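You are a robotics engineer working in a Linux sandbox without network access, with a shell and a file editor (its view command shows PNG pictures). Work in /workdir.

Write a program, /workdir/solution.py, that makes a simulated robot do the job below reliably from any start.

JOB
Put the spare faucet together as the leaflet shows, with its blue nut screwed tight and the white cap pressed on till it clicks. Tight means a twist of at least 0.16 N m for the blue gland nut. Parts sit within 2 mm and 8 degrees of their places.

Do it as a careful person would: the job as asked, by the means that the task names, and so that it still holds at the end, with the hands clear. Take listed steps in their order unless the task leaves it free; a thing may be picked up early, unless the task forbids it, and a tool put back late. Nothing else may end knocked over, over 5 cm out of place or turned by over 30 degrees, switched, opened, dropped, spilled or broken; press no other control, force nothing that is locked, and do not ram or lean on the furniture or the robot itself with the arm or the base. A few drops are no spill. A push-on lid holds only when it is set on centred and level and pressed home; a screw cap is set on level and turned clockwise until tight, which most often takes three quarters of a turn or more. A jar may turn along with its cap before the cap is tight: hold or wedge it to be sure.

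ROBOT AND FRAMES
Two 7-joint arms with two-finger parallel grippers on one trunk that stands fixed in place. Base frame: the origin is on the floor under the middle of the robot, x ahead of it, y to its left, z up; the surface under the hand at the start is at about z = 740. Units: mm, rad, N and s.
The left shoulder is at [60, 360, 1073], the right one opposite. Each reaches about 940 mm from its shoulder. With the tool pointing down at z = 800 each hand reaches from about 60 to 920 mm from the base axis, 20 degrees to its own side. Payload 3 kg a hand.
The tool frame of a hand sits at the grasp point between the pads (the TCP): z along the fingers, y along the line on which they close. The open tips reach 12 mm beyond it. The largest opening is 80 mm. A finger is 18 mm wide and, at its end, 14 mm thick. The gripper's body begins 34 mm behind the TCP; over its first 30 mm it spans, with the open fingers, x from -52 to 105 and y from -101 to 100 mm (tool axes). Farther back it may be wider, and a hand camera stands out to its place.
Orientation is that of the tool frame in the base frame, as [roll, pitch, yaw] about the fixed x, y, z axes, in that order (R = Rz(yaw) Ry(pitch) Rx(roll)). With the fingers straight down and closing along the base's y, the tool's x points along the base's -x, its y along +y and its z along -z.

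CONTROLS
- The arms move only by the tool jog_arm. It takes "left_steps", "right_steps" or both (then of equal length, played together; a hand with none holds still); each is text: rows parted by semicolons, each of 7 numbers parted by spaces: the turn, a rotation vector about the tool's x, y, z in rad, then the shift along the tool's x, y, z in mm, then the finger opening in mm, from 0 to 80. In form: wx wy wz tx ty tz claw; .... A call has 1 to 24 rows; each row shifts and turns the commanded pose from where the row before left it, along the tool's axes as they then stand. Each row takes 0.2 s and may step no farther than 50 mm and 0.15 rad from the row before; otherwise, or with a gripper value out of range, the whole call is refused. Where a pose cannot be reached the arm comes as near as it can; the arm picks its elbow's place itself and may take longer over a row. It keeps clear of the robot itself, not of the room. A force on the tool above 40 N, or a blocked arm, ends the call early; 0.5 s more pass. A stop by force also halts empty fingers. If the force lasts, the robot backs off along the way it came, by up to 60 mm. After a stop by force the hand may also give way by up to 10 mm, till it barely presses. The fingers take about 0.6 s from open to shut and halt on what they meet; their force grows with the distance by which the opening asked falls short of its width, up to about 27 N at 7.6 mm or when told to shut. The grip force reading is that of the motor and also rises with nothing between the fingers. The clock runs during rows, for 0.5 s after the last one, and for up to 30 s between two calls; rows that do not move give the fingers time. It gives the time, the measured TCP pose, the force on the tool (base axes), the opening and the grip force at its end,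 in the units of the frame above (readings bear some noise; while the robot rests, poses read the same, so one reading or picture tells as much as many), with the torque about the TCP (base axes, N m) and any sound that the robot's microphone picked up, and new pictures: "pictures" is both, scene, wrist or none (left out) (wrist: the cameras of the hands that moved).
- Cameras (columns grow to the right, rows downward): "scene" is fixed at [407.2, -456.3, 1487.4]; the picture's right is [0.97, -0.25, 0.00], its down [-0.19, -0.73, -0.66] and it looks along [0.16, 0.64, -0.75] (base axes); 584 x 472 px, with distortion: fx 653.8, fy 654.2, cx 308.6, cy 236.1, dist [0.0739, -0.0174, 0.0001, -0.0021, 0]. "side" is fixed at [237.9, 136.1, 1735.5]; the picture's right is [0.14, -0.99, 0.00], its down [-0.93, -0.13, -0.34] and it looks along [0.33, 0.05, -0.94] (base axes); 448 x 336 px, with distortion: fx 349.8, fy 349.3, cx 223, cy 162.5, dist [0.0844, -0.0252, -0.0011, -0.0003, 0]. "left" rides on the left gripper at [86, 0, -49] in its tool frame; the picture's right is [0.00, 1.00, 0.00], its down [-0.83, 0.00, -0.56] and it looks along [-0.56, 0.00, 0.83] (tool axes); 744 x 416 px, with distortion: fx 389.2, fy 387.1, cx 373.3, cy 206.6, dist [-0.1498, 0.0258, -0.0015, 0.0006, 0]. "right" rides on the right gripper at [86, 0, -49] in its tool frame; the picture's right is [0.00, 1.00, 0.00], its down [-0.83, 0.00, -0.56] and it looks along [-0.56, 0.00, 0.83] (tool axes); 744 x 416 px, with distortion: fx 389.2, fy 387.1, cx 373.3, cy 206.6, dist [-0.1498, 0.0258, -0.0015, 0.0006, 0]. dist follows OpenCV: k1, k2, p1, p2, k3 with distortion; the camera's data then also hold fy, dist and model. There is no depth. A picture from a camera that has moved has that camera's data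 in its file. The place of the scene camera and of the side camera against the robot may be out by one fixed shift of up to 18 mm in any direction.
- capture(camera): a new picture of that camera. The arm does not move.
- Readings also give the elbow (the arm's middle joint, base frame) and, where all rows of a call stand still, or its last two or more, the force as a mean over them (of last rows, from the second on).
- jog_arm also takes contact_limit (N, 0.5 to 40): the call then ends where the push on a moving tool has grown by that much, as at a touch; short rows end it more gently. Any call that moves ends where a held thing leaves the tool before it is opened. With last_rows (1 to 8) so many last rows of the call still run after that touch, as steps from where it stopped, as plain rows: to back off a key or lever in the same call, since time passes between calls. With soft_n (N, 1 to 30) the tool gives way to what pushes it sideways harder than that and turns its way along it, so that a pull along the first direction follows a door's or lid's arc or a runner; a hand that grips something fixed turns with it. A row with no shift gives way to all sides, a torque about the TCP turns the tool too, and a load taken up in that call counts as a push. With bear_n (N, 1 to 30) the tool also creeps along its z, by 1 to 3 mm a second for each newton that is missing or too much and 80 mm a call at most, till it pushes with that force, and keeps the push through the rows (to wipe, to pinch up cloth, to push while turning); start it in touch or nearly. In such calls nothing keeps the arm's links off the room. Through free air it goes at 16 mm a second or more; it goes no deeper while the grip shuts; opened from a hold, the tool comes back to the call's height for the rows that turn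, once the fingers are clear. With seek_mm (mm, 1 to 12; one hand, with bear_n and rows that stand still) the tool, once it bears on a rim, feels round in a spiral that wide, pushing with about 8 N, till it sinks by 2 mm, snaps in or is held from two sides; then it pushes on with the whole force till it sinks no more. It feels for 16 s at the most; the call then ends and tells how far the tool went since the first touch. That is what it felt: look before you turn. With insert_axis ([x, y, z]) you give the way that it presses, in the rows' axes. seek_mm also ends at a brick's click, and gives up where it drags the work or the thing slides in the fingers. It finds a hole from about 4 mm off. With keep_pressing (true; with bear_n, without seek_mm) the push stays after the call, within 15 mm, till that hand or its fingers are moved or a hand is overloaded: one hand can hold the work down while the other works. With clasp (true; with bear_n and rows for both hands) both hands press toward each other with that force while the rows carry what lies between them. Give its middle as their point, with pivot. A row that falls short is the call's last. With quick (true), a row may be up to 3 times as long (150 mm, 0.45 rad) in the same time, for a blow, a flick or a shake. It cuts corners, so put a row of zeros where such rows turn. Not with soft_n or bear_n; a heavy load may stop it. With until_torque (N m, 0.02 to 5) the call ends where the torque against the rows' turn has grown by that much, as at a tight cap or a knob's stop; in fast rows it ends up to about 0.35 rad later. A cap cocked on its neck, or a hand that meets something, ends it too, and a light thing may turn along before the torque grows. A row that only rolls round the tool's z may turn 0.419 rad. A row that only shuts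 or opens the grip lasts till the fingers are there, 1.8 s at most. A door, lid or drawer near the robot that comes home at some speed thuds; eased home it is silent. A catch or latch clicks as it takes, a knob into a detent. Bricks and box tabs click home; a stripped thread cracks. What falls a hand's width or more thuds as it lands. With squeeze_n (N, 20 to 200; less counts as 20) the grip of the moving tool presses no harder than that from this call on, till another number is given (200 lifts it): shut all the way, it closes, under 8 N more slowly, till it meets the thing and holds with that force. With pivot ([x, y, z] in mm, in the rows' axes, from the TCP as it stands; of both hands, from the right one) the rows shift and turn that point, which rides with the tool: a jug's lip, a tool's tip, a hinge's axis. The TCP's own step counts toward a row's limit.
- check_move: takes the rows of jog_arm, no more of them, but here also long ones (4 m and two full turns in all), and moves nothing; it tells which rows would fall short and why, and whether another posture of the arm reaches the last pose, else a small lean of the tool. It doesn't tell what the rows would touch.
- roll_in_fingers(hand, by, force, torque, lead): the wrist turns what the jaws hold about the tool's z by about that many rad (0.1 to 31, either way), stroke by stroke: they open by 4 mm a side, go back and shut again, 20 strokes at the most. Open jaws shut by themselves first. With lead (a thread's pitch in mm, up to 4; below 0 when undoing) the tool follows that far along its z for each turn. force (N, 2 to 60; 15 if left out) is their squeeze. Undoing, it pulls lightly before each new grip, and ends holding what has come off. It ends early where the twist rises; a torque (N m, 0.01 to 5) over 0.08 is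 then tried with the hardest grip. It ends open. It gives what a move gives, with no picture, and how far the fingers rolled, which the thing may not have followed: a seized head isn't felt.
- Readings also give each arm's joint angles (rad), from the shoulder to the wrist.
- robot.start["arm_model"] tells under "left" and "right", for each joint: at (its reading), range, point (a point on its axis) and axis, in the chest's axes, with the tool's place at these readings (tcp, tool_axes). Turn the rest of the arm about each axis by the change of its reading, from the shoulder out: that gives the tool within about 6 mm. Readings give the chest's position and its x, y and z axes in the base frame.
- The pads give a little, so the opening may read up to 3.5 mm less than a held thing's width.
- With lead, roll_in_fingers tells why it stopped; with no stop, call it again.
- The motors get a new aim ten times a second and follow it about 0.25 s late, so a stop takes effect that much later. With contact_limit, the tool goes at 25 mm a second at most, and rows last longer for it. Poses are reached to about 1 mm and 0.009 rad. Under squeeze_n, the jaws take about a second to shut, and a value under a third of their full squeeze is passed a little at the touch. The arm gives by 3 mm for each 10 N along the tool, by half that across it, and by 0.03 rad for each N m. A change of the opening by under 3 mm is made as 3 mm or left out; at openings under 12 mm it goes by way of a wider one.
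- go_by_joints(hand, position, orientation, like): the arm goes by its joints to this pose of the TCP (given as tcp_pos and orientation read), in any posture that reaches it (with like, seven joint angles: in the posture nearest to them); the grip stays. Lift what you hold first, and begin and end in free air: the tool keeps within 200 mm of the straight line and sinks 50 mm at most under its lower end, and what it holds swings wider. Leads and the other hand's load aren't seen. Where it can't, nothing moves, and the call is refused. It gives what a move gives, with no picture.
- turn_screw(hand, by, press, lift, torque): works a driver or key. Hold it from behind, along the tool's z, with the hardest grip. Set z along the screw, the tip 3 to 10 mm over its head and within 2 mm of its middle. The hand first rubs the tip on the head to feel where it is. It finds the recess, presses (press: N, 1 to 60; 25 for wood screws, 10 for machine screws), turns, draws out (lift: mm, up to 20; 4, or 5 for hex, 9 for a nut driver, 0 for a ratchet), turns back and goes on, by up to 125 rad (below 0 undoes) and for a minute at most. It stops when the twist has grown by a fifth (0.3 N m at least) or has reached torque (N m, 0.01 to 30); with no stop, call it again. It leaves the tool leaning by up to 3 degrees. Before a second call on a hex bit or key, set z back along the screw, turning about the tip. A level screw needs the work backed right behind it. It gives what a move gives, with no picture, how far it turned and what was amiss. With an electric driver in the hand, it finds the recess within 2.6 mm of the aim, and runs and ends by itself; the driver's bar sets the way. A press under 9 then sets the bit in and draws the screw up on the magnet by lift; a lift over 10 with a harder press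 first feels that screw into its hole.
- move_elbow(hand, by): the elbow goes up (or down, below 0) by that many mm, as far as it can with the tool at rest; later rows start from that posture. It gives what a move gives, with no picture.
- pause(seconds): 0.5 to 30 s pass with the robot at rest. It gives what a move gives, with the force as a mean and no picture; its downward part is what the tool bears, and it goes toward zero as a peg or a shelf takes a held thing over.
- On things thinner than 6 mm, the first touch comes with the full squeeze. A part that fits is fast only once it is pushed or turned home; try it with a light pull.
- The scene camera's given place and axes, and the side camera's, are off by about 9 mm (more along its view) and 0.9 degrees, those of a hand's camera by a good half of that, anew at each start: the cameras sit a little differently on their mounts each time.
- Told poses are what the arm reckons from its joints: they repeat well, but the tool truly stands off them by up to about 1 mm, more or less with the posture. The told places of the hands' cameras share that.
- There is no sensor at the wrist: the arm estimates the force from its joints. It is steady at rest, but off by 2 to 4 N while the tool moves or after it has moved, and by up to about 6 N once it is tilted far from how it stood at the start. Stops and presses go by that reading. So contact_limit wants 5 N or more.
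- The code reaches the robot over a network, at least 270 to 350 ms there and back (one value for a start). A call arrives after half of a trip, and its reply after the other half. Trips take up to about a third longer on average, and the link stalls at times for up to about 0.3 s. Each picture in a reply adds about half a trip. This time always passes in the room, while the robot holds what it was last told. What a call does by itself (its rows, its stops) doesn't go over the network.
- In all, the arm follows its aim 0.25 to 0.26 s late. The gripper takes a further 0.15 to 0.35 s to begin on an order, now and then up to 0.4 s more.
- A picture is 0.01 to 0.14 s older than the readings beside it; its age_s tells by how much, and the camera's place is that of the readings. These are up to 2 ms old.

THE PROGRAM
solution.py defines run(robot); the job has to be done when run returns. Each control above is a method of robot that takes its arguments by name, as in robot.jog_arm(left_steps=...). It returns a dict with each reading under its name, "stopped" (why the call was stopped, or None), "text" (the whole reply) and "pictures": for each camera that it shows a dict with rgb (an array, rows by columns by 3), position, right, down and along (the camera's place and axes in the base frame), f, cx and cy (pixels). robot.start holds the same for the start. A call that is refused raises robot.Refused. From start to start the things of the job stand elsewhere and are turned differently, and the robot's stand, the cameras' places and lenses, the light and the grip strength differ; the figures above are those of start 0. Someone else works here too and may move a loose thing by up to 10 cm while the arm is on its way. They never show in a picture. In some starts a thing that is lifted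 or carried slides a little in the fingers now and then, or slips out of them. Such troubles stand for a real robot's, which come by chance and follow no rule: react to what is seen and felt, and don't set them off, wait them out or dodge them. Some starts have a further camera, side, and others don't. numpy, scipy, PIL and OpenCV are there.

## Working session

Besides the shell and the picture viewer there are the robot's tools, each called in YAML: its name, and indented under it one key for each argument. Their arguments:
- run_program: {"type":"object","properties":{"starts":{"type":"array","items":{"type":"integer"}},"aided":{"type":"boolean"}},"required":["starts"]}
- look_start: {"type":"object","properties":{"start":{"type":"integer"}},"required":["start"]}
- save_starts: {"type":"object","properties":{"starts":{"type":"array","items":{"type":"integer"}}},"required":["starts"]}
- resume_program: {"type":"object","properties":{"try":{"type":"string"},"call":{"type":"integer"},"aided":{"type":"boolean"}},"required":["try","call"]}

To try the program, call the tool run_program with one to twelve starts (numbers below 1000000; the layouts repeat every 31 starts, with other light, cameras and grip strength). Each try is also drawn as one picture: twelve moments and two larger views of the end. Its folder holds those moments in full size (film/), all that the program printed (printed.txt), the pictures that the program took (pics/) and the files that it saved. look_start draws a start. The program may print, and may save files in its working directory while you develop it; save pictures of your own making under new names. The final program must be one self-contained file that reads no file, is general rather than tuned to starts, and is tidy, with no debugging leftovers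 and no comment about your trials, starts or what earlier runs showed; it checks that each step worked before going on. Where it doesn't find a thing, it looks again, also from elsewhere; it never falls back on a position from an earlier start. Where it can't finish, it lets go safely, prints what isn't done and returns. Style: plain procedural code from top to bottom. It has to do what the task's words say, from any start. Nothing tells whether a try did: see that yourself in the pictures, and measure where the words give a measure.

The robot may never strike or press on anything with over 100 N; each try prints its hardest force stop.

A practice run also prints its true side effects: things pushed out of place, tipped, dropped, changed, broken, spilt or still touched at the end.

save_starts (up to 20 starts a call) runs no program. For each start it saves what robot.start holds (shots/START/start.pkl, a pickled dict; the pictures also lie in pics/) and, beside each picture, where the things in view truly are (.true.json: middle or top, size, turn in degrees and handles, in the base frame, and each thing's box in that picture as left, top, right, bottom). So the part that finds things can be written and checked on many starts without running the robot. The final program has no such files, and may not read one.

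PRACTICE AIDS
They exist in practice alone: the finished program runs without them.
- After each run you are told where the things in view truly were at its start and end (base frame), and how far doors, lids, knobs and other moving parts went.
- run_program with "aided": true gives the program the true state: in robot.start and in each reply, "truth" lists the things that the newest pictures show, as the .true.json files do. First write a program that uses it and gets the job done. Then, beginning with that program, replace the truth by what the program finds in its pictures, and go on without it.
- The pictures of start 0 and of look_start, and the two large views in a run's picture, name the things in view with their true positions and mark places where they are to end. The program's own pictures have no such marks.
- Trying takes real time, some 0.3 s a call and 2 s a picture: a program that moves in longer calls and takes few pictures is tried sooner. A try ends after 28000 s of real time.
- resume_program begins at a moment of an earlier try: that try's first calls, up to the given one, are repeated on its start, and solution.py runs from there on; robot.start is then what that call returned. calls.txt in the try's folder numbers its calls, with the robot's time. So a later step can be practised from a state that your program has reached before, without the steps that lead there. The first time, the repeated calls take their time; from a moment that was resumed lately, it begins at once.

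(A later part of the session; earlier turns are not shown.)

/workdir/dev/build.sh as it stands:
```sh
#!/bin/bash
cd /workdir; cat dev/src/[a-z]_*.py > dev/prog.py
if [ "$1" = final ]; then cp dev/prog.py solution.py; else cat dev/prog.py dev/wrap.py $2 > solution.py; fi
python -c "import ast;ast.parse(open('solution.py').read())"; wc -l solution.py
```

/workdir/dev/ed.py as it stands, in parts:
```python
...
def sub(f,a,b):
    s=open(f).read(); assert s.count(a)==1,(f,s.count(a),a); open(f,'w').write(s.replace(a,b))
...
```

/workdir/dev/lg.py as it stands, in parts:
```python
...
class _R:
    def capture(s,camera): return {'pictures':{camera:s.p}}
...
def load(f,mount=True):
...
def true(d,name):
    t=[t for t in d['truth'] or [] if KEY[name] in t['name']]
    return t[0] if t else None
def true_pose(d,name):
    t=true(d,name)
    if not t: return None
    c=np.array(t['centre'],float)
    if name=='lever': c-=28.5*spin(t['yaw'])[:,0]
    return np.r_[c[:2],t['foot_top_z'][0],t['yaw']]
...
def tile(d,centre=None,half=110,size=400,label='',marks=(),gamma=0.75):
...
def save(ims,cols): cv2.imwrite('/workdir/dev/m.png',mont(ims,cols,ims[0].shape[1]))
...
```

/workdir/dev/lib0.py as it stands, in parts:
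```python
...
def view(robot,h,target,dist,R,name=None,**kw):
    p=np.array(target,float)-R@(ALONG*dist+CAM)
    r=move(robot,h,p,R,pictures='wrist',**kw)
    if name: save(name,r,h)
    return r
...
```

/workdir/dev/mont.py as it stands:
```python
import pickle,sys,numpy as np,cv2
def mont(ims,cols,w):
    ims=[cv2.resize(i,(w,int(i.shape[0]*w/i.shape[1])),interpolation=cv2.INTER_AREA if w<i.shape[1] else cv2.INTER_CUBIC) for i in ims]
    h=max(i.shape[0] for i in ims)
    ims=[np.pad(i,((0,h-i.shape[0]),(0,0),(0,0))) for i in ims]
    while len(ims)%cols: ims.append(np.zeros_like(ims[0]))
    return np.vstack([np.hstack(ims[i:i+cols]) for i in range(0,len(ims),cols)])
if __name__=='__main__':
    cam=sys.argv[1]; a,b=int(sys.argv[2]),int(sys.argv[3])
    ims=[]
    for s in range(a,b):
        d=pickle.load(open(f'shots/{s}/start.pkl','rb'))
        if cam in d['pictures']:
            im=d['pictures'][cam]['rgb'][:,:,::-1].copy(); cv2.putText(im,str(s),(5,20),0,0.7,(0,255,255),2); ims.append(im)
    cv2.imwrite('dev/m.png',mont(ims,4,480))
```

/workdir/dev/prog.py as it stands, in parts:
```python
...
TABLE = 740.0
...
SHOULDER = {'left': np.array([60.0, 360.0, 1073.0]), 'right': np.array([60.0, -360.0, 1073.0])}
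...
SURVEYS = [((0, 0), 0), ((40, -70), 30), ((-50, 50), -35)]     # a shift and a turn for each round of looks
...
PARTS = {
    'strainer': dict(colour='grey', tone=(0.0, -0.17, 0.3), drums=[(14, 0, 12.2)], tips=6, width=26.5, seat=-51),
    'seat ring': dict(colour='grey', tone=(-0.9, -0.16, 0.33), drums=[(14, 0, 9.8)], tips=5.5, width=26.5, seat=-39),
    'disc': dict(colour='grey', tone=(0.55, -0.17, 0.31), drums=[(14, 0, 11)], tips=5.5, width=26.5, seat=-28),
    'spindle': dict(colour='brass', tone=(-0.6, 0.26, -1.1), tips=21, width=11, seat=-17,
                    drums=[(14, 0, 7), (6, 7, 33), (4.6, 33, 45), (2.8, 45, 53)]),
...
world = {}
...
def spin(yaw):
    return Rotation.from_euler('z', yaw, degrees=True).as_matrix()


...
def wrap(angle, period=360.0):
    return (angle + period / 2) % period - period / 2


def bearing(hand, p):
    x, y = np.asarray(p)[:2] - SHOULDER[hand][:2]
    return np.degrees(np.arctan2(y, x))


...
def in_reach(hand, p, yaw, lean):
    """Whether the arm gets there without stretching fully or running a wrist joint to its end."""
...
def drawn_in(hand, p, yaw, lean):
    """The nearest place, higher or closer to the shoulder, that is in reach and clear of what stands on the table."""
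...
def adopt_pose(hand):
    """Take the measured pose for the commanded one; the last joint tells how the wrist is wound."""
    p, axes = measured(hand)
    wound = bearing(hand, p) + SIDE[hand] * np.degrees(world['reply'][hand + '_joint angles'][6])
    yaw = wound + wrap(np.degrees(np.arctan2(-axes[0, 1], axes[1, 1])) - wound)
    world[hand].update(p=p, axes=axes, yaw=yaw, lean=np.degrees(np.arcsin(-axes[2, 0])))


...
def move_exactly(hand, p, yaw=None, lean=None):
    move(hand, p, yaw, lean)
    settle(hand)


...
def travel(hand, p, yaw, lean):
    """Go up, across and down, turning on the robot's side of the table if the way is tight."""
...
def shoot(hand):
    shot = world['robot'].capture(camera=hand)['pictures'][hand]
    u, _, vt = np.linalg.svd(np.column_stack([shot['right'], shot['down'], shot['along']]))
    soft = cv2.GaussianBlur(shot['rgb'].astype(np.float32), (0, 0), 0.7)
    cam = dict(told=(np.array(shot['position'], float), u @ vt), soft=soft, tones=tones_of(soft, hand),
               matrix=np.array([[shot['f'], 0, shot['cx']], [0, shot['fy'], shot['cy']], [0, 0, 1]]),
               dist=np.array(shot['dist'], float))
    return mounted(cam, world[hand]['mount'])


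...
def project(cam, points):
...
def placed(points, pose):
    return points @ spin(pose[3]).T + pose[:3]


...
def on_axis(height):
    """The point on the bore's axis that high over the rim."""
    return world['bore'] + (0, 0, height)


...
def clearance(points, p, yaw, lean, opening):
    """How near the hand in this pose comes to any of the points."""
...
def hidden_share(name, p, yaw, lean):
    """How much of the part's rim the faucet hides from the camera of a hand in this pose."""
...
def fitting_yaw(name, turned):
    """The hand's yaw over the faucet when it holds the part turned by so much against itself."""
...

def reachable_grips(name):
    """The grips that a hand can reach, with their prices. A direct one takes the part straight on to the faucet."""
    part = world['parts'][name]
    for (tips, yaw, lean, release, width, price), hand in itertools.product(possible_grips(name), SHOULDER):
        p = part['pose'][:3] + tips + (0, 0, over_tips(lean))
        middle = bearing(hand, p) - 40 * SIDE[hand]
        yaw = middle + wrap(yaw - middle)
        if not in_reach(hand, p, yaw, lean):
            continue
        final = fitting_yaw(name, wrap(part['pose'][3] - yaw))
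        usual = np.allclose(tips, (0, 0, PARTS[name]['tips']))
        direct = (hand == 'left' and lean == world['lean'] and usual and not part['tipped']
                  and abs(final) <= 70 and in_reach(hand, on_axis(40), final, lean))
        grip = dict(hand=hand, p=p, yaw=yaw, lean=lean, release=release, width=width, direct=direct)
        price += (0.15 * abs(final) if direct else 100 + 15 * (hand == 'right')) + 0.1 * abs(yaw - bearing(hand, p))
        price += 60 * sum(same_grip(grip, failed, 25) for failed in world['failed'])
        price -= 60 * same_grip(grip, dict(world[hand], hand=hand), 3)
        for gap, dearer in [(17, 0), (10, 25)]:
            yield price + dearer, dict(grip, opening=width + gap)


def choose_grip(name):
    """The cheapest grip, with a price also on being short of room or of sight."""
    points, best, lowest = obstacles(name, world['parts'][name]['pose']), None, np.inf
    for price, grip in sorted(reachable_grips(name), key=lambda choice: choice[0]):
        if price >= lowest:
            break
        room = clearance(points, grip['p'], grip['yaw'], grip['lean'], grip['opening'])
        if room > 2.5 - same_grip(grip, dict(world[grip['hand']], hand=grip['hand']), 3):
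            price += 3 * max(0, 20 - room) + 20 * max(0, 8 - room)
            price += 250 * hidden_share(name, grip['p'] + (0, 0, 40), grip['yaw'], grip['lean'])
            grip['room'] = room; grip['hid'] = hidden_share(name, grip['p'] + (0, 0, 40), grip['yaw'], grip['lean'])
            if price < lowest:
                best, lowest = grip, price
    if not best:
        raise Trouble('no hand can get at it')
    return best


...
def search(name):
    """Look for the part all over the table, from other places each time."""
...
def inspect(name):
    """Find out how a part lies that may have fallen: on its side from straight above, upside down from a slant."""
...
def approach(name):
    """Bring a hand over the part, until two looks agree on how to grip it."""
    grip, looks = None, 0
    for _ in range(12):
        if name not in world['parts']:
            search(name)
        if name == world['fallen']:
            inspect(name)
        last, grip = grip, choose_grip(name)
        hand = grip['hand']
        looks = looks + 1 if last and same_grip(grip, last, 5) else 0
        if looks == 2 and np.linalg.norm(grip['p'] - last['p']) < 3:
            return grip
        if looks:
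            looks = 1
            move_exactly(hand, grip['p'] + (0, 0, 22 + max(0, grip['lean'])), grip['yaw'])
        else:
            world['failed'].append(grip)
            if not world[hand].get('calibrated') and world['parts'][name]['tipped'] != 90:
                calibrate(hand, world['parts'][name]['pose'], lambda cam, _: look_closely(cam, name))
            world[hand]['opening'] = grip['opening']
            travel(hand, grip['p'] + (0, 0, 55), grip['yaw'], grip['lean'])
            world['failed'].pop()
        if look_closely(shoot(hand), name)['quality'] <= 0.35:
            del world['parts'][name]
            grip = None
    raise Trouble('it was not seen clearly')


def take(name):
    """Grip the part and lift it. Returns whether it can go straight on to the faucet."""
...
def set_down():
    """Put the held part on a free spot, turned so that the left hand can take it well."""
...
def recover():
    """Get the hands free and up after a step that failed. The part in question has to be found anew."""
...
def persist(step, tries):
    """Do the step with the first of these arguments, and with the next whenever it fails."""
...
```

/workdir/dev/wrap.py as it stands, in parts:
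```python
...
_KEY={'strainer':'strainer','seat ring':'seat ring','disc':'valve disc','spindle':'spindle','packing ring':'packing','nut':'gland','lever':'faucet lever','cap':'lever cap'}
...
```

```bash
cd /workdir; cat runs/038_start222/printed.txt; ls runs/038_start222 | head -30; cat dev/lg.py; cat dev/ed.py
```

```text
  calibrated left 7 (np.float64(0.5), array([-0.9,  3.1, 13.3]), array([720.2,  70.7, 845. ,   0. ]))
spout 180.0 20
prepared [720.21  70.73 845.  ] [-0.9  3.1 13.3] lean 0 missing []
  plan lever l -110 32 relay -80 w22  513 -40 250 180
   look True 0.72 [513.7 -40.6 740.  249.9]
   look True 0.56 [442.9 -13.1 740.   48.8]
   TRUE lever 0 [443. -13. 740.  49.] ([460.0, 8.0, 745.0], 50.0, 178)
  plan strainer l -10 0 relay 0 w26.5  822 243 0 180
   TRUE strainer 0 [551. -99. 740.   0.] ([550.0, -100.0, 746.0], 93.0, 0)
  plan strainer l 40 -48 relay 32 w26.5 r8 551 -99 0 180
   look False 0.04 [546.  -99.2 740.    0. ]
  plan strainer l -40 0  r8 551 -99 0 
   TRUE strainer 0 [ 550. -100.  740.   -3.] ([550.0, -100.0, 746.0], 93.0, 0)
  plan strainer l -100 -48 relay 32 w26.5  550 -100 -3 180
  plan strainer l -100 -48 relay 32 w26.5  550 -99 0 180
   look False 0.1 [553.8 -96.5 740.    0. ]
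  plan strainer l -40 0   550 -100 0 
   TRUE strainer 0 [ 550. -100.  740.   -3.] ([549.0, -100.0, 746.0], 90.0, 0)
  plan strainer l -100 -48 relay 32 w26.5  550 -100 -3 180
  plan strainer l -100 -48 relay 32 w26.5  550 -99 0 180
   look False 0.08 [553.1 -95.4 740.    0. ]
  plan strainer l -40 0   550 -99 0 
  plan strainer l -40 0   550 -99 0 
   TRUE strainer 0 [ 550. -100.  740.   -3.] ([550.0, -100.0, 746.0], 87.0, 0)
  plan spindle l 60 -48 relay 32 w11  729 196 0 
  plan spindle l 60 -48 relay 32 w11  730 194 0 
   TRUE spindle 90 [ 457. -100.  740.   36.] ([455.0, -100.0, 749.0], 125.0, 103)
  plan spindle l 36 -48 relay 32 w11 r13 457 -100 36 90
  plan spindle l 36 -48 relay 32 w11 r13 457 -99 36 90
  plan spindle l 36 -48 relay 32 w11 r13 456 -100 36 90
  plan spindle l 36 -48 relay 32 w11 r13 457 -100 36 90
  plan spindle l 36 -48 relay 32 w11 r13 456 -100 36 90
  plan spindle l 36 -48 relay 32 w11 r13 456 -99 36 90
  plan spindle l 36 -48 relay 32 w11 r13 457 -99 36 90
TROUBLE it was not seen clearly
   TRUE spindle 90 [ 456. -100.  740.   36.] ([455.0, -100.0, 749.0], 125.0, 103)
  plan spindle l 36 -48 relay 32 w11 r13 456 -100 36 90
  plan spindle l 36 -48 relay 32 w11 r13 456 -100 36 90
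  plan spindle l 36 -48 relay 32 w11 r13 456 -100 36 90
  plan spindle l 36 -48 relay 32 w11 r13 456 -100 36 90
  plan spindle l 36 -48 relay 32 w11 r13 456 -100 36 90
  plan spindle l 36 -48 relay 32 w11 r13 457 -99 36 90
TROUBLE it was not seen clearly
   TRUE spindle 90 [ 456. -100.  740.   36.] ([455.0, -100.0, 749.0], 125.0, 103)
  plan spindle l 36 -48 relay 32 w11 r13 456 -100 36 90
  plan spindle l 36 -48 relay 32 w11 r13 456 -100 36 90
  plan spindle l 36 -48 relay 32 w11 r13 456 -100 36 90
  plan spindle l 36 -48 relay 32 w11 r13 456 -99 36 90
  plan spindle l 36 -48 relay 32 w11 r13 456 -100 36 90
TROUBLE it was not seen clearly
   TRUE spindle 90 [ 456. -100.  740.   36.] ([455.0, -100.0, 749.0], 125.0, 103)
  plan cap l -160 -48 relay 32 w17  735 -61 0 180
   TRUE cap 0 [692. 287. 740.   0.] ([689.0, 287.0, 746.0], -47.0, 180)
END 65 elbow (406, 1001.4) q7 2.224 cpu 88 pics 310 todo ['cap', 'strainer', 'seat ring', 'disc', 'spindle', 'packing ring', 'nut', 'lever']
calls.txt
film
film.png
log.txt
p001_strainer_survey.pkl
p002_strainer_survey.pkl
p003_strainer_survey.pkl
p004_strainer_survey.pkl
p005_strainer_prepare.pkl
p006_strainer_calibrate.pkl
p007_strainer_calibrate.pkl
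p008_strainer_calibrate.pkl
p009_strainer_calibrate.pkl
p010_strainer_calibrate.pkl
p011_strainer_calibrate.pkl
p012_strainer_calibrate.pkl
p013_lever_approach.pkl
p014_lever_approach.pkl
p015_lever_take.pkl
p016_lever_inspect.pkl
p017_lever_inspect.pkl
p018_lever_gallery.pkl
p019_lever_gallery.pkl
p020_lever_gallery.pkl
p021_strainer_approach.pkl
p022_strainer_approach.pkl
p023_strainer_take.pkl
p024_strainer_inspect.pkl
p025_strainer_inspect.pkl
p026_strainer_gallery.pkl
import sys,glob,pickle,os; sys.path.insert(0,'/workdir/dev')
import prog
from prog import *
from mont import mont
KEY={'strainer':'strainer','seat ring':'seat ring','disc':'valve disc','spindle':'spindle','packing ring':'packing','nut':'gland','lever':'faucet lever','cap':'lever cap'}
NAME={k.replace(' ',''):k for k in KEY}
class _R:
    def capture(s,camera): return {'pictures':{camera:s.p}}
_rb=_R()
def load(f,mount=True):
    d=pickle.load(open(f,'rb')); p=dict(d['pic']); p['rgb']=cv2.imdecode(p['rgb'],-1); h=d['hand']
    world['robot']=_rb; _rb.p=p; world[h]=dict(d['arm']); world['reply']=d['reply']
    world.pop('held',None); world['fallen']=None; world['spout']=180; world['todo']=list(PARTS); world.update(d['world'])
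    if 'bore' in world: world['faucet']=np.vstack(faucet_pieces())
    if 'wood' not in world[h]:
        w=pickle.load(open(os.path.dirname(f)+'/world.pkl','rb'))
        if 'wood' in w[h]: world[h]['wood']=w[h]['wood']
    cam=shoot(h); d['rgb']=p['rgb']; d['cam']=cam
    b=os.path.basename(f)[:-4].split('_',2); d['name']=NAME.get(b[1]); d['tag']=b[2]; d['n']=int(b[0][1:])
    return d
def true(d,name):
    t=[t for t in d['truth'] or [] if KEY[name] in t['name']]
    return t[0] if t else None
def true_pose(d,name):
    t=true(d,name)
    if not t: return None
    c=np.array(t['centre'],float)
    if name=='lever': c-=28.5*spin(t['yaw'])[:,0]
    return np.r_[c[:2],t['foot_top_z'][0],t['yaw']]
def spots(cam): return {m['name']:m for m in sorted(prog.spot_parts(cam),key=lambda m:m['score'])}
def tile(d,centre=None,half=110,size=400,label='',marks=(),gamma=0.75):
    im=d['rgb'][:,:,::-1]
    if centre is None: k=size/744; o=np.zeros(2); out=cv2.resize(im,None,fx=k,fy=k,interpolation=cv2.INTER_AREA)
    else:
        k=size/(2*half); o=np.asarray(centre)-half
        out=cv2.warpAffine(im,np.array([[k,0,-k*o[0]],[0,k,-k*o[1]]]),(size,size),flags=cv2.INTER_CUBIC)
    out=(255*(out/255.)**gamma).astype(np.uint8)
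    for pts,col in marks:
        for q in np.reshape(pts,(-1,2)): cv2.circle(out,tuple(int(v) for v in np.clip((q-o)*k*8,-1e5,1e5)),10,col,-1,cv2.LINE_AA,3)
    out=np.ascontiguousarray(out[::-1,::-1]); cv2.putText(out,label,(4,16),0,0.5,(0,255,255),1,cv2.LINE_AA); return out
def save(ims,cols): cv2.imwrite('/workdir/dev/m.png',mont(ims,cols,ims[0].shape[1]))
if __name__=='__main__':
    run=glob.glob(f'/workdir/runs/{sys.argv[1]}*')[0]; cols=int(sys.argv[2]); ims=[]
    for n in sys.argv[3:]:
        for f in sorted(glob.glob(f'{run}/p{int(n):03d}*' if n.isdigit() else f'{run}/p*{n}*')):
            d=load(f); ims.append(tile(d,size=1900//cols,label=os.path.basename(f)[:-4]))
    save(ims,cols)
A,B,C,D,E_=['/workdir/dev/src/'+n for n in('a_head.py','b_move.py','c_see.py','d_plan.py','e_steps.py')]
def sub(f,a,b):
    s=open(f).read(); assert s.count(a)==1,(f,s.count(a),a); open(f,'w').write(s.replace(a,b))
def fn(f,name,new):
    """replace a whole top-level function"""
    import re
    s=open(f).read(); m=re.search(r'^def '+name+r'\(.*?(?=^\S|\Z)',s[s.index('def '+name+'('):],re.S|re.M)
    i=s.index('def '+name+'('); j=re.search(r'\n\n\n(?=\S)|\Z',s[i:]).start()+i
    tail=s[j:]
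    if not new: tail=tail.lstrip('\n')
    open(f,'w').write(s[:i]+new.strip('\n')+(tail if tail or not new else '\n\n\n'))
```

```bash
cd /workdir; ls runs/038_start222 | grep pkl | sed 's/.pkl//' | awk -F_ '{k=$2"_"$3; if(k!=p){printf "%s:%s ",$1,k}; p=k}'; echo; python dev/lg.py 038 3 13 14 15 16 17 19 20 27 28
```

```text
p001:strainer_survey p005:strainer_prepare p006:strainer_calibrate p013:lever_approach p015:lever_take p016:lever_inspect p018:lever_gallery p021:strainer_approach p023:strainer_take p024:strainer_inspect p026:strainer_gallery p029:strainer_approach p031:strainer_survey p035:strainer_inspect p037:strainer_approach p039:strainer_take p040:strainer_gallery p043:strainer_approach p045:strainer_survey p049:strainer_inspect p051:strainer_approach p053:strainer_take p054:strainer_gallery p057:strainer_approach p059:strainer_survey p063:strainer_inspect p065:strainer_approach p067:strainer_take p068:strainer_gallery p071:spindle_approach p073:spindle_take p074:spindle_inspect p075:spindle_gallery p078:spindle_approach p079:spindle_survey p083:spindle_inspect p084:spindle_approach p085:spindle_survey p089:spindle_inspect p090:spindle_approach p091:spindle_survey p095:spindle_inspect p096:spindle_approach p097:spindle_survey p101:spindle_inspect p102:spindle_approach p103:spindle_survey p107:spindle_inspect p108:spindle_approach p109:spindle_survey p113:spindle_inspect p114:spindle_approach p115:spindle_survey p119:spindle_inspect p120:spindle_approach p121:spindle_survey p125:spindle_inspect p126:spindle_approach p127:spindle_survey p131:spindle_inspect p132:spindle_approach p133:spindle_survey p137:spindle_inspect p138:spindle_approach p139:spindle_survey p143:spindle_inspect p144:spindle_approach p145:spindle_survey p149:spindle_inspect p150:spindle_gallery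 p153:spindle_approach p154:spindle_survey p158:spindle_inspect p159:spindle_approach p160:spindle_survey p164:spindle_inspect p165:spindle_approach p166:spindle_survey p170:spindle_inspect p171:spindle_approach p172:spindle_survey p176:spindle_inspect p177:spindle_approach p178:spindle_survey p182:spindle_inspect p183:spindle_approach p184:spindle_survey p188:spindle_inspect p189:spindle_approach p190:spindle_survey p194:spindle_inspect p195:spindle_approach p196:spindle_survey p200:spindle_inspect p201:spindle_approach p202:spindle_survey p206:spindle_inspect p207:spindle_approach p208:spindle_survey p212:spindle_inspect p213:spindle_approach p214:spindle_survey p218:spindle_inspect p219:spindle_approach p220:spindle_survey p224:spindle_inspect p225:spindle_gallery p228:spindle_approach p229:spindle_survey p233:spindle_inspect p234:spindle_approach p235:spindle_survey p239:spindle_inspect p240:spindle_approach p241:spindle_survey p245:spindle_inspect p246:spindle_approach p247:spindle_survey p251:spindle_inspect p252:spindle_approach p253:spindle_survey p257:spindle_inspect p258:spindle_approach p259:spindle_survey p263:spindle_inspect p264:spindle_approach p265:spindle_survey p269:spindle_inspect p270:spindle_approach p271:spindle_survey p275:spindle_inspect p276:spindle_approach p277:spindle_survey p281:spindle_inspect p282:spindle_approach p283:spindle_survey p287:spindle_inspect p288:spindle_approach p289:spindle_survey p293:spindle_inspect p294:spindle_approach p295:spindle_survey p299:spindle_inspect p300:spindle_gallery p303:cap_approach p305:cap_take p306:cap_inspect p308:cap_gallery world:_ 
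```

View /workdir/dev/m.png

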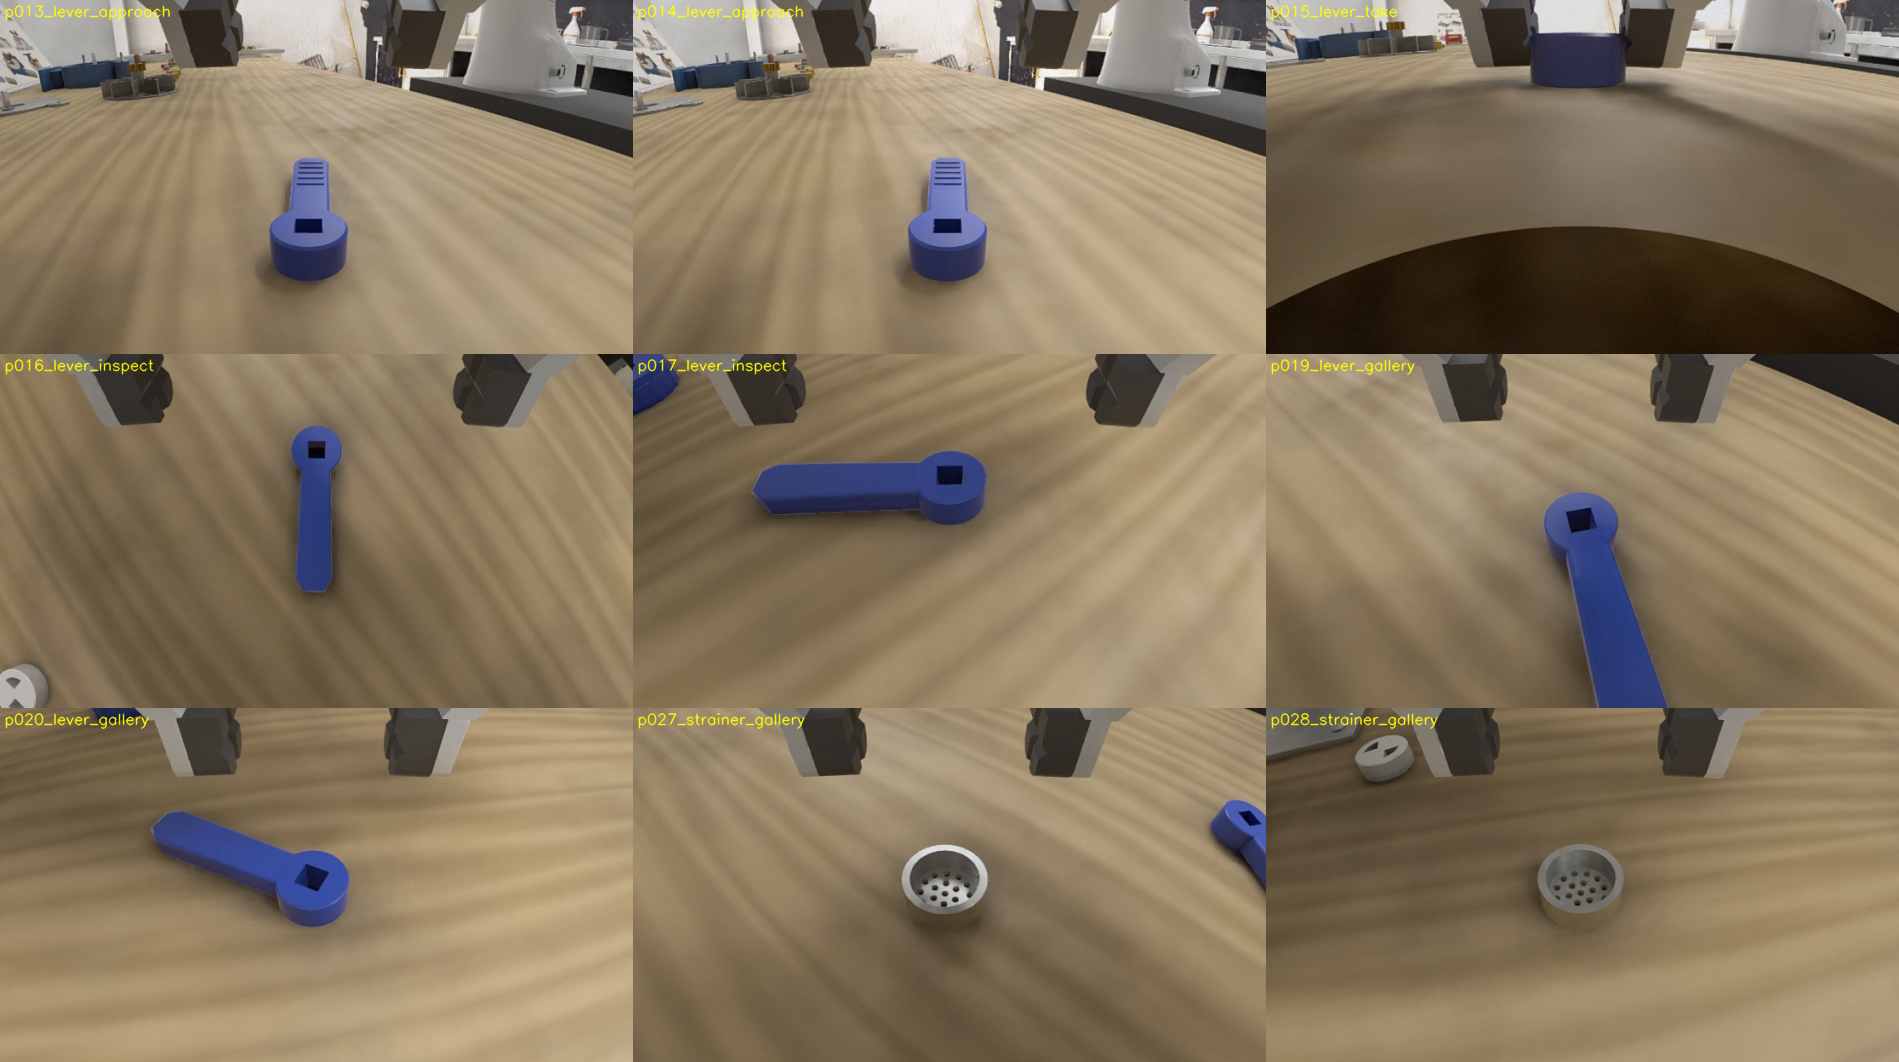

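```bash
cd /workdir; python dev/lg.py 038 3 29 30 43 44 74 76 77 78 84
```

```text
(no output)
```

View /workdir/dev/m.png

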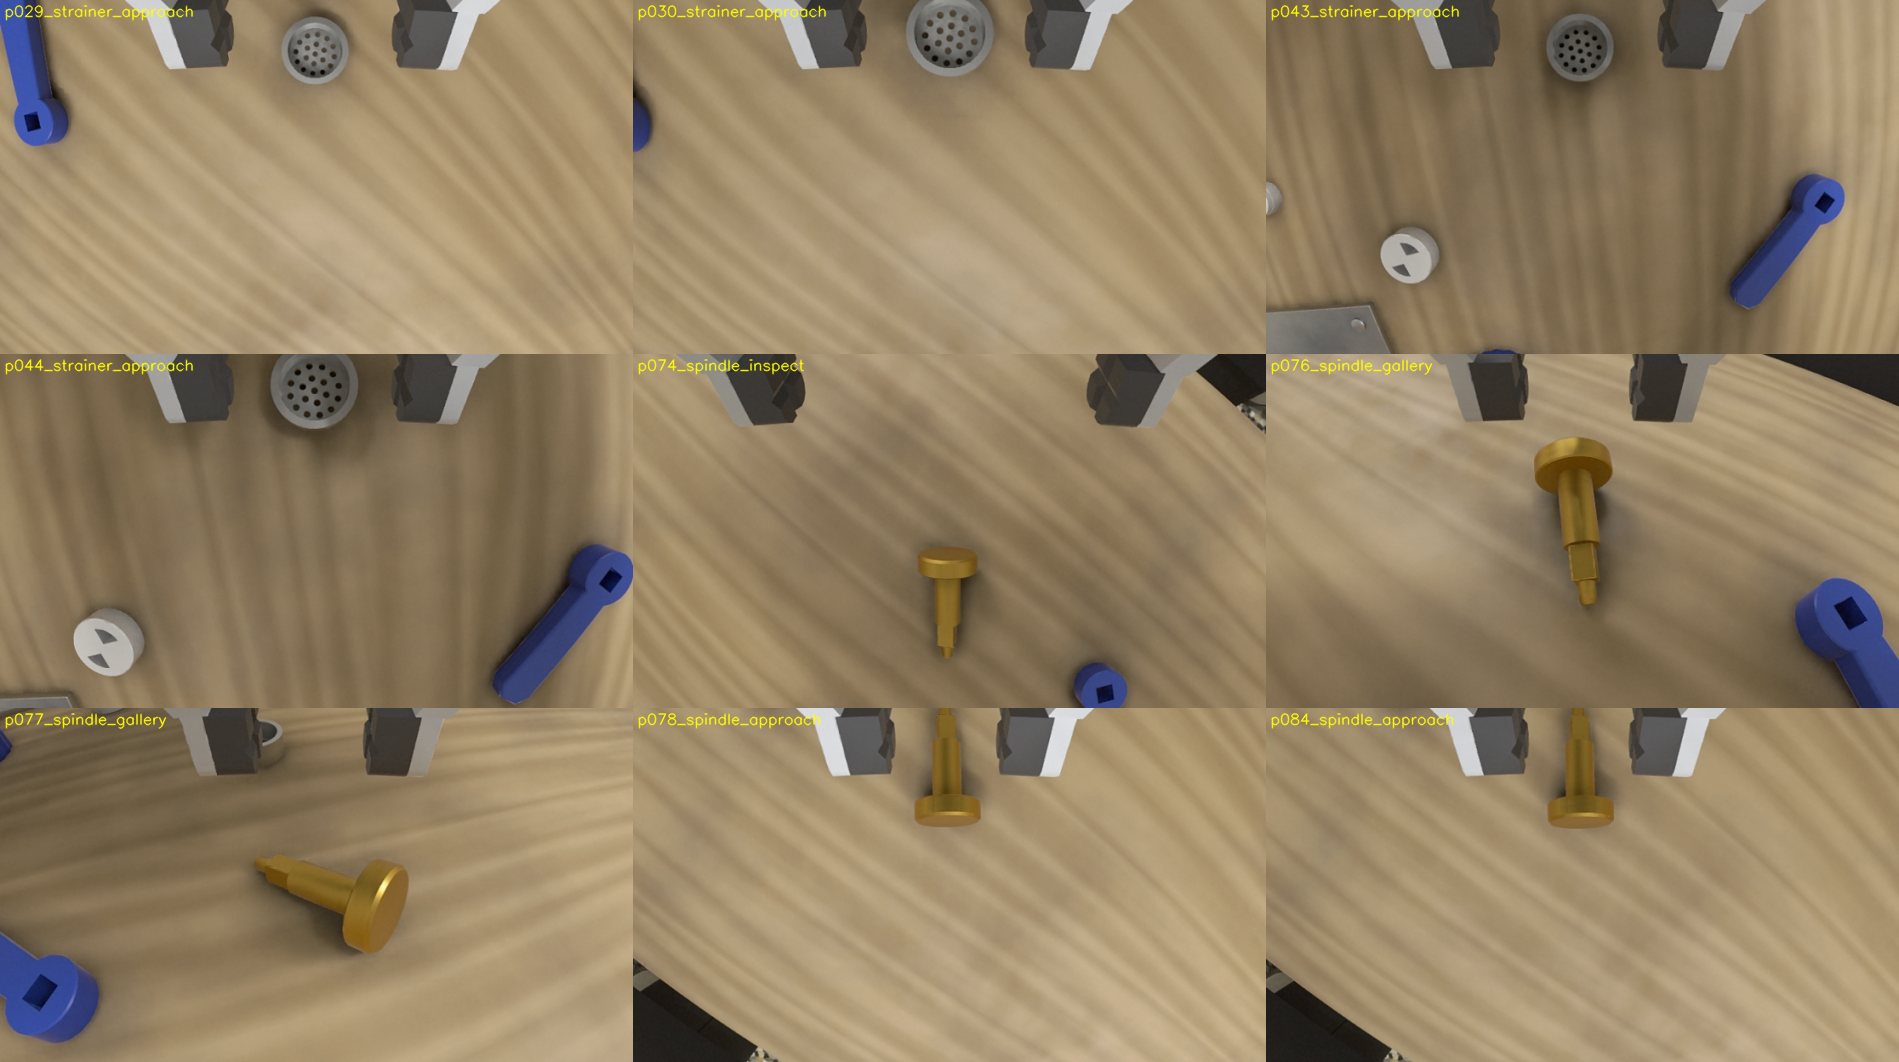

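```bash
cd /workdir; cat > /tmp/e1.py <<'EOF'
import sys; sys.path.insert(0,'/workdir/dev')
from ed import *
sub(D,'''def reachable_grips(name):''','''def over_grip(grip, height):
    """A place that high over the grip from which the hand's camera has the part in view."""
    back = 0.7 * height * np.tan(np.radians(max(0, -grip['lean'])))
    return grip['p'] + spin(grip['yaw']) @ (back, 0, height)


def reachable_grips(name):''')
sub(D,'''        if not in_reach(hand, p, yaw, lean):
            continue
        final = fitting_yaw(name, wrap(part['pose'][3] - yaw))
        usual = np.allclose(tips, (0, 0, PARTS[name]['tips']))
        direct = (hand == 'left' and lean == world['lean'] and usual and not part['tipped']
                  and abs(final) <= 70 and in_reach(hand, on_axis(40), final, lean))
        grip = dict(hand=hand, p=p, yaw=yaw, lean=lean, release=release, width=width, direct=direct)
        price += (0.15 * abs(final) if direct else 100 + 15 * (hand == 'right')) + 0.1 * abs(yaw - bearing(hand, p))
''','''        grip = dict(hand=hand, p=p, yaw=yaw, lean=lean, release=release, width=width)
        if not (in_reach(hand, p, yaw, lean) and in_reach(hand, over_grip(grip, 55), yaw, lean)):
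            continue
        final = fitting_yaw(name, wrap(part['pose'][3] - yaw))
        usual = np.allclose(tips, (0, 0, PARTS[name]['tips']))
        grip['direct'] = (hand == 'left' and lean == world['lean'] and usual and not part['tipped']
                          and abs(final) <= 70 and in_reach(hand, on_axis(40), final, lean))
        price += 0.15 * abs(final) if grip['direct'] else 100 + 15 * (hand == 'right')
        price += 0.1 * abs(yaw - bearing(hand, p))
''')
sub(D,'''        room = clearance(points, grip['p'], grip['yaw'], grip['lean'], grip['opening'])
''','''        room = min(clearance(points, over_grip(grip, height), grip['yaw'], grip['lean'], grip['opening']) for height in (0, 55))
''')
sub(D,'''            price += 250 * hidden_share(name, grip['p'] + (0, 0, 40), grip['yaw'], grip['lean'])
            grip['room'] = room; grip['hid'] = hidden_share(name, grip['p'] + (0, 0, 40), grip['yaw'], grip['lean'])
''','''            price += 250 * hidden_share(name, over_grip(grip, 40), grip['yaw'], grip['lean'])
            grip['room'] = room
''')
sub(D,'''            move_exactly(hand, grip['p'] + (0, 0, 22 + max(0, grip['lean'])), grip['yaw'])
''','''            move_exactly(hand, over_grip(grip, 22 + grip['lean'] if grip['direct'] else 50), grip['yaw'])
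''')
sub(D,'''            travel(hand, grip['p'] + (0, 0, 55), grip['yaw'], grip['lean'])
''','''            travel(hand, over_grip(grip, 55), grip['yaw'], grip['lean'])
''')
EOF
python /tmp/e1.py
cat > /tmp/x.py <<'EOF'

def _truth(name):
    r=world['robot'].capture(camera='left')
    t=[t for t in r['truth'] if _KEY[name] in t['name']]
    return t[0] if t else None
def gallery(name,turns):
    c=world['parts'][name]['pose'][:3]; az=bearing('left',c); world['left']['opening']=80; t=None
    for turn in turns:
        try: travel('left',drawn_in('left',c+(0,0,50),az+turn,0),az+turn,0)
        except Trouble as e: print(e); continue
        t=_truth(name) or t
    print('   TRUE',name,world['parts'][name]['tipped'],np.round(world['parts'][name]['pose']),t and (t['centre'],t['yaw'],t['tilt']))
    return t
def _run(robot):
    world.clear()
    world.update(robot=robot, reply=robot.start, parts={}, todo=list(PARTS), failed=[], fixed=np.zeros((0, 3)), brought=None, fallen=None, screwed=0.0)
    for hand in SHOULDER:
        world[hand] = dict(opening=80.0, mount=np.zeros(6)); adopt_pose(hand)
    persist(prepare, SURVEYS)
    _pg=possible_grips
    for name in ['strainer','spindle','cap','nut','lever']:
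        world['todo']=[name]+[n for n in PARTS if n!=name]; world['fallen']=None
        world['parts'][name]['tipped']=180*(name!='spindle')
        for k in range(3):
            try:
                globals()['possible_grips']=_pg
                if name=='spindle' and k==0: globals()['possible_grips']=lambda n:[((0,0,21),t,-48,32,11,0) for t in range(0,360,20)]
                take(name)
                if name=='spindle' and k==0: world['held']['tipped']=180
                set_down()
                if world['fallen']: inspect(name)
            except Trouble as e: print('TROUBLE',e); recover(); search(name); inspect(name)
            t=gallery(name,[-60])
            if t and t['tilt']>170: gallery(name,[60,-120,-180])
            if t and (t['tilt']>170 or (name=='spindle' and k and t['tilt']<5)): break
            if t and t['tilt']<5 and name!='spindle': world['parts'][name]['tipped']=180
EOF
dev/build.sh dev /tmp/x.py
```

```text
1343 solution.py
```

run_program:
  starts: [253,250]
  aided: true

```text
start 253: the program ran to its end; ended at 1068 s after 605 calls; force stops 0; side effects: none; picture: runs/039_start253/film.png
truly, at the start (base frame, mm): steel strainer cup middle [823.0, 243.0, 746.0], turned -134.0 degrees; black seat ring middle [812.0, -145.0, 745.0], turned 96.0 degrees; white valve disc middle [653.0, -18.0, 745.0], turned 54.0 degrees; brass spindle middle [731.0, 194.0, 766.0], turned -15.0 degrees; red packing ring middle [594.0, 194.0, 745.0], turned -19.0 degrees; blue faucet lever middle [503.0, -68.0, 746.0], turned -109.0 degrees; blue gland nut middle [626.0, 74.0, 748.0], turned -63.0 degrees; white lever cap middle [735.0, -61.0, 746.0], turned -2.0 degrees
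truly, at the end (base frame, mm): steel strainer cup middle [375.0, -68.0, 746.0], turned 80.0 degrees; black seat ring middle [812.0, -145.0, 745.0], turned 96.0 degrees; white valve disc middle [653.0, -18.0, 745.0], turned 54.0 degrees; brass spindle middle [690.0, 258.0, 749.0], turned -6.0 degrees; red packing ring middle [594.0, 194.0, 745.0], turned -19.0 degrees; blue faucet lever middle [470.0, 6.0, 745.0], turned 90.0 degrees; blue gland nut middle [568.0, -138.0, 749.0], turned 55.0 degrees; white lever cap middle [619.0, 343.0, 746.0], turned -157.0 degrees; fan wheel middle [620.0, -460.0, 761.0], turned -90.0 degrees
0.7] lean 0 missing ['seat ring']
  plan strainer l -10 0 relay 0 w26.5  823 243 0 180
  plan strainer l 10 0 relay 0 w26.5  764 267 0 180
  plan strainer l -40 0 relay 0 w26.5  734 279 0 180
   TRUE strainer 0 [390. -60. 740.   0.] ([389.0, -60.0, 746.0], 100.0, 0)
  plan strainer l -50 -48 relay 32 w26.5  390 -60 0 180
   TRUE strainer 90 [ 394.  -49.  740. -136.] ([393.0, -50.0, 754.0], -48.0, 90)
  plan strainer l -136 -48 relay 32 w26.5  394 -49 -136 90
   TRUE strainer 0 [375. -66. 740.   0.] ([375.0, -68.0, 746.0], 80.0, 180)
   TRUE strainer 0 [375. -66. 740.   0.] ([375.0, -68.0, 746.0], 80.0, 180)
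  plan spindle l 60 -48 relay 32 w11  731 195 0 
  plan spindle l 60 -48 relay 32 w11  730 194 0 
  plan spindle l 60 -48 relay 32 w11  730 194 0 
   TRUE spindle 90 [691. 295. 740.  76.] ([691.0, 293.0, 749.0], 169.0, 104)
  plan spindle l -104 -34 relay -34 w11  691 295 76 90
   TRUE spindle 90 [690. 261. 740. 260.] ([690.0, 260.0, 749.0], -7.0, 103)
  plan spindle l -100 -34 relay -34 w11  690 261 260 90
  plan spindle l -100 -34 relay -34 w11  690 262 260 90
   TRUE spindle 90 [690. 259. 740. 260.] ([690.0, 258.0, 749.0], -6.0, 103)
  plan cap l -160 -48 relay 32 w17  736 -61 0 180
   TRUE cap 0 [620. 344. 740.   0.] ([619.0, 343.0, 746.0], -157.0, 180)
   TRUE cap 0 [620. 344. 740.   0.] ([619.0, 343.0, 746.0], -157.0, 180)
  plan nut r 170 -48 relay 32 w43.7  626 74 0 180
   look True 0.61 [621.2  77.3 740.    0. ]
   look True 0.72 [621.6  77.4 740.    0. ]
   look True 0.68 [626.9  79.7 740.    0. ]
   look True 0.72 [625.7  74.1 740.    0. ]
   look True 0.68 [626.2  74.6 740.    0. ]
  calibrated right 7 (np.float64(0.34), array([-4.4,  2.4,  5. ]), array([626. ,  74.8, 740. ,   0. ]))
   look True 0.6 [626.   74.9 740.    0. ]
   look True 0.63 [625.9  75.  740.    0. ]
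  out [-15.  26.   0.]
   TRUE nut 90 [ 601. -133.  740.  192.] ([600.0, -134.0, 763.0], -79.0, 90)
  plan nut l -168 -48 relay 32 w43.7  601 -133 192 90
   TRUE nut 0 [ 569. -138.  740.    0.] ([568.0, -138.0, 749.0], 55.0, 180)
   TRUE nut 0 [ 569. -138.  740.    0.] ([568.0, -138.0, 749.0], 55.0, 180)
  plan lever l -111 32 relay -80 w22  516 -40 249 180
   look True 0.55 [470.4 -22.2 740.   89.5]
   TRUE lever 0 [470. -22. 740.  90.] ([470.0, 6.0, 745.0], 90.0, 178)
   TRUE lever 0 [470. -22. 740.  90.] ([470.0, 6.0, 745.0], 90.0, 178)
END 25 elbow (413, 589.6) q7 3.115 cpu 21 pics 88 todo ['lever', 'strainer', 'seat ring', 'disc', 'spindle', 'packing ring', 'nut', 'cap']

start 250: the program ran to its end; ended at 963 s after 569 calls; force stops 0; side effects: none; picture: runs/039_start250/film.png
truly, at the start (base frame, mm): steel strainer cup middle [643.0, 419.0, 746.0], turned 145.0 degrees; black seat ring middle [573.0, 287.0, 745.0], turned -80.0 degrees; white valve disc middle [705.0, 444.0, 745.0], turned -44.0 degrees; brass spindle middle [640.0, 163.0, 766.0], turned 53.0 degrees; red packing ring middle [641.0, 80.0, 745.0], turned -175.0 degrees; blue faucet lever middle [702.0, 21.0, 746.0], turned -12.0 degrees; blue gland nut middle [531.0, -85.0, 748.0], turned -169.0 degrees; white lever cap middle [716.0, 361.0, 746.0], turned 145.0 degrees; faucet leaflet middle [940.0, 142.0, 873.0], turned -86.0 degrees
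truly, at the end (base frame, mm): steel strainer cup middle [479.0, 30.0, 746.0], turned 42.0 degrees; black seat ring middle [573.0, 287.0, 745.0], turned -80.0 degrees; white valve disc middle [705.0, 444.0, 745.0], turned -44.0 degrees; brass spindle middle [368.0, -71.0, 766.0], turned 129.0 degrees; red packing ring middle [641.0, 80.0, 745.0], turned -175.0 degrees; blue faucet lever middle [702.0, 21.0, 746.0], turned -12.0 degrees; blue gland nut middle [591.0, -72.0, 749.0], turned -78.0 degrees; white lever cap middle [675.0, 320.0, 746.0], turned -166.0 degrees; faucet leaflet middle [940.0, 142.0, 873.0], turned -86.0 degrees; fan wheel middle [620.0, -410.0, 761.0], turned -90.0 degrees; blower side plate middle [787.0, -409.0, 765.0], turned -70.0 degrees
  calibrated left 7 (np.float64(0.5), array([ 2.4,  0.6, -2.4]), array([720. , 119.8, 845. ,   0. ]))
spout 180.0 20
prepared [720.01 119.79 845.  ] [ 2.4  0.6 -2.4] lean 0 missing []
  plan strainer l -120 -48 relay 32 w26.5  643 420 0 180
  plan strainer l -20 -48 relay 32 w26.5 r8 644 420 0 180
  plan strainer l -20 -48 relay 32 w26.5 r7 643 420 0 180
  out [-16.   9.   0.]
   TRUE strainer 90 [ 500.   45.  740. -128.] ([499.0, 45.0, 754.0], 142.0, 90)
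  plan strainer l -128 -48 relay 32 w26.5  500 45 -128 90
   TRUE strainer 0 [478.  30. 740.   0.] ([479.0, 30.0, 746.0], 42.0, 180)
   TRUE strainer 0 [478.  30. 740.   0.] ([479.0, 30.0, 746.0], 42.0, 180)
  plan spindle l 100 -48 relay 32 w11 r15 640 163 0 
   TRUE spindle 90 [392. -25. 740.  72.] ([392.0, -25.0, 749.0], 159.0, 104)
  plan spindle l 72 -48 relay 32 w11  392 -25 72 90
   TRUE spindle 0 [368. -71. 740.   0.] ([368.0, -71.0, 766.0], 129.0, 0)
  plan cap l -100 -48 relay 32 w17  717 360 0 180
  plan cap l -100 -48 relay 32 w17  716 362 0 180
   TRUE cap 0 [678. 319. 740.   0.] ([675.0, 320.0, 746.0], -166.0, 180)
   TRUE cap 0 [678. 319. 740.   0.] ([675.0, 320.0, 746.0], -166.0, 180)
  plan nut l -100 -48 relay 32 w43.7  531 -85 0 180
   TRUE nut 90 [602. -73. 740. -48.] ([601.0, -73.0, 763.0], -138.0, 90)
  plan nut r -48 -48 relay 32 w43.7  602 -73 -48 90
   TRUE nut 0 [592. -72. 740.   0.] ([591.0, -72.0, 749.0], -78.0, 180)
   TRUE nut 0 [592. -72. 740.   0.] ([591.0, -72.0, 749.0], -78.0, 180)
TROUBLE no hand can get at it
   TRUE lever 0 [674.  27. 740. 348.] ([702.0, 21.0, 746.0], -12.0, 0)
TROUBLE no hand can get at it
   TRUE lever 0 [674.  26. 740. 348.] ([702.0, 21.0, 746.0], -12.0, 0)
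TROUBLE no hand can get at it
   TRUE lever 0 [674.  27. 740. 348.] ([702.0, 21.0, 746.0], -12.0, 0)
END 26 elbow (407, 571.6) q7 3.093 cpu 22 pics 81 todo ['lever', 'strainer', 'seat ring', 'disc', 'spindle', 'packing ring', 'nut', 'cap']
```

```bash
cd /workdir; cat > dev/t_flip.py <<'EOF'
import sys; sys.path.insert(0,'/workdir/dev')
from lg import *
def items(runs,name,maxdist=150):
    for r in runs:
        for f in sorted(glob.glob(f'/workdir/runs/{r}*/p*_{name.replace(" ","")}_*.pkl')):
            if not any(t in f for t in ('gallery','inspect','approach')): continue
            raw=pickle.load(open(f,'rb'))
            if abs(raw['arm']['lean'])>1 or not raw['truth']: continue
            d=load(f); t=true(d,name)
            if not t or 10<t['tilt']<170: continue
            pose=true_pose(d,name); pose[2]=TABLE
            if np.linalg.norm(pose[:3]-d['cam']['position'])>maxdist or np.linalg.norm(pose[:2]-d['arm']['p'][:2])>30: continue
            d['f']=f.split('runs/')[1]; d['flip']=t['tilt']>170; d['pose']=pose
            yield d
if __name__=='__main__':
    ims=[]
    for name in sys.argv[2].split(','):
        ds=list(items(sys.argv[1].split(','),name))
        fl=[d for d in ds if d['flip']]; up=[d for d in ds if not d['flip']]
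        print(name,len(fl),len(up))
        pick=lambda L,n:[L[int(i)] for i in np.linspace(0,len(L)-1,n)]
        for d in pick(fl,5)+pick(up,3):
            c=placed(np.array([[28.*(name=='lever'),0,8]]),d['pose'])[0]
            ims.append(tile(d,project(d['cam'],c),{'nut':100,'lever':150,'cap':45}.get(name,65),236,d['f'][:3]+d['f'][9:17]))
    save(ims,8)
EOF
python dev/t_flip.py 034,035,036,037,038,039 strainer,cap,nut,lever
```

```text
strainer 10 39
cap 15 8
nut 13 12
lever 10 17
```

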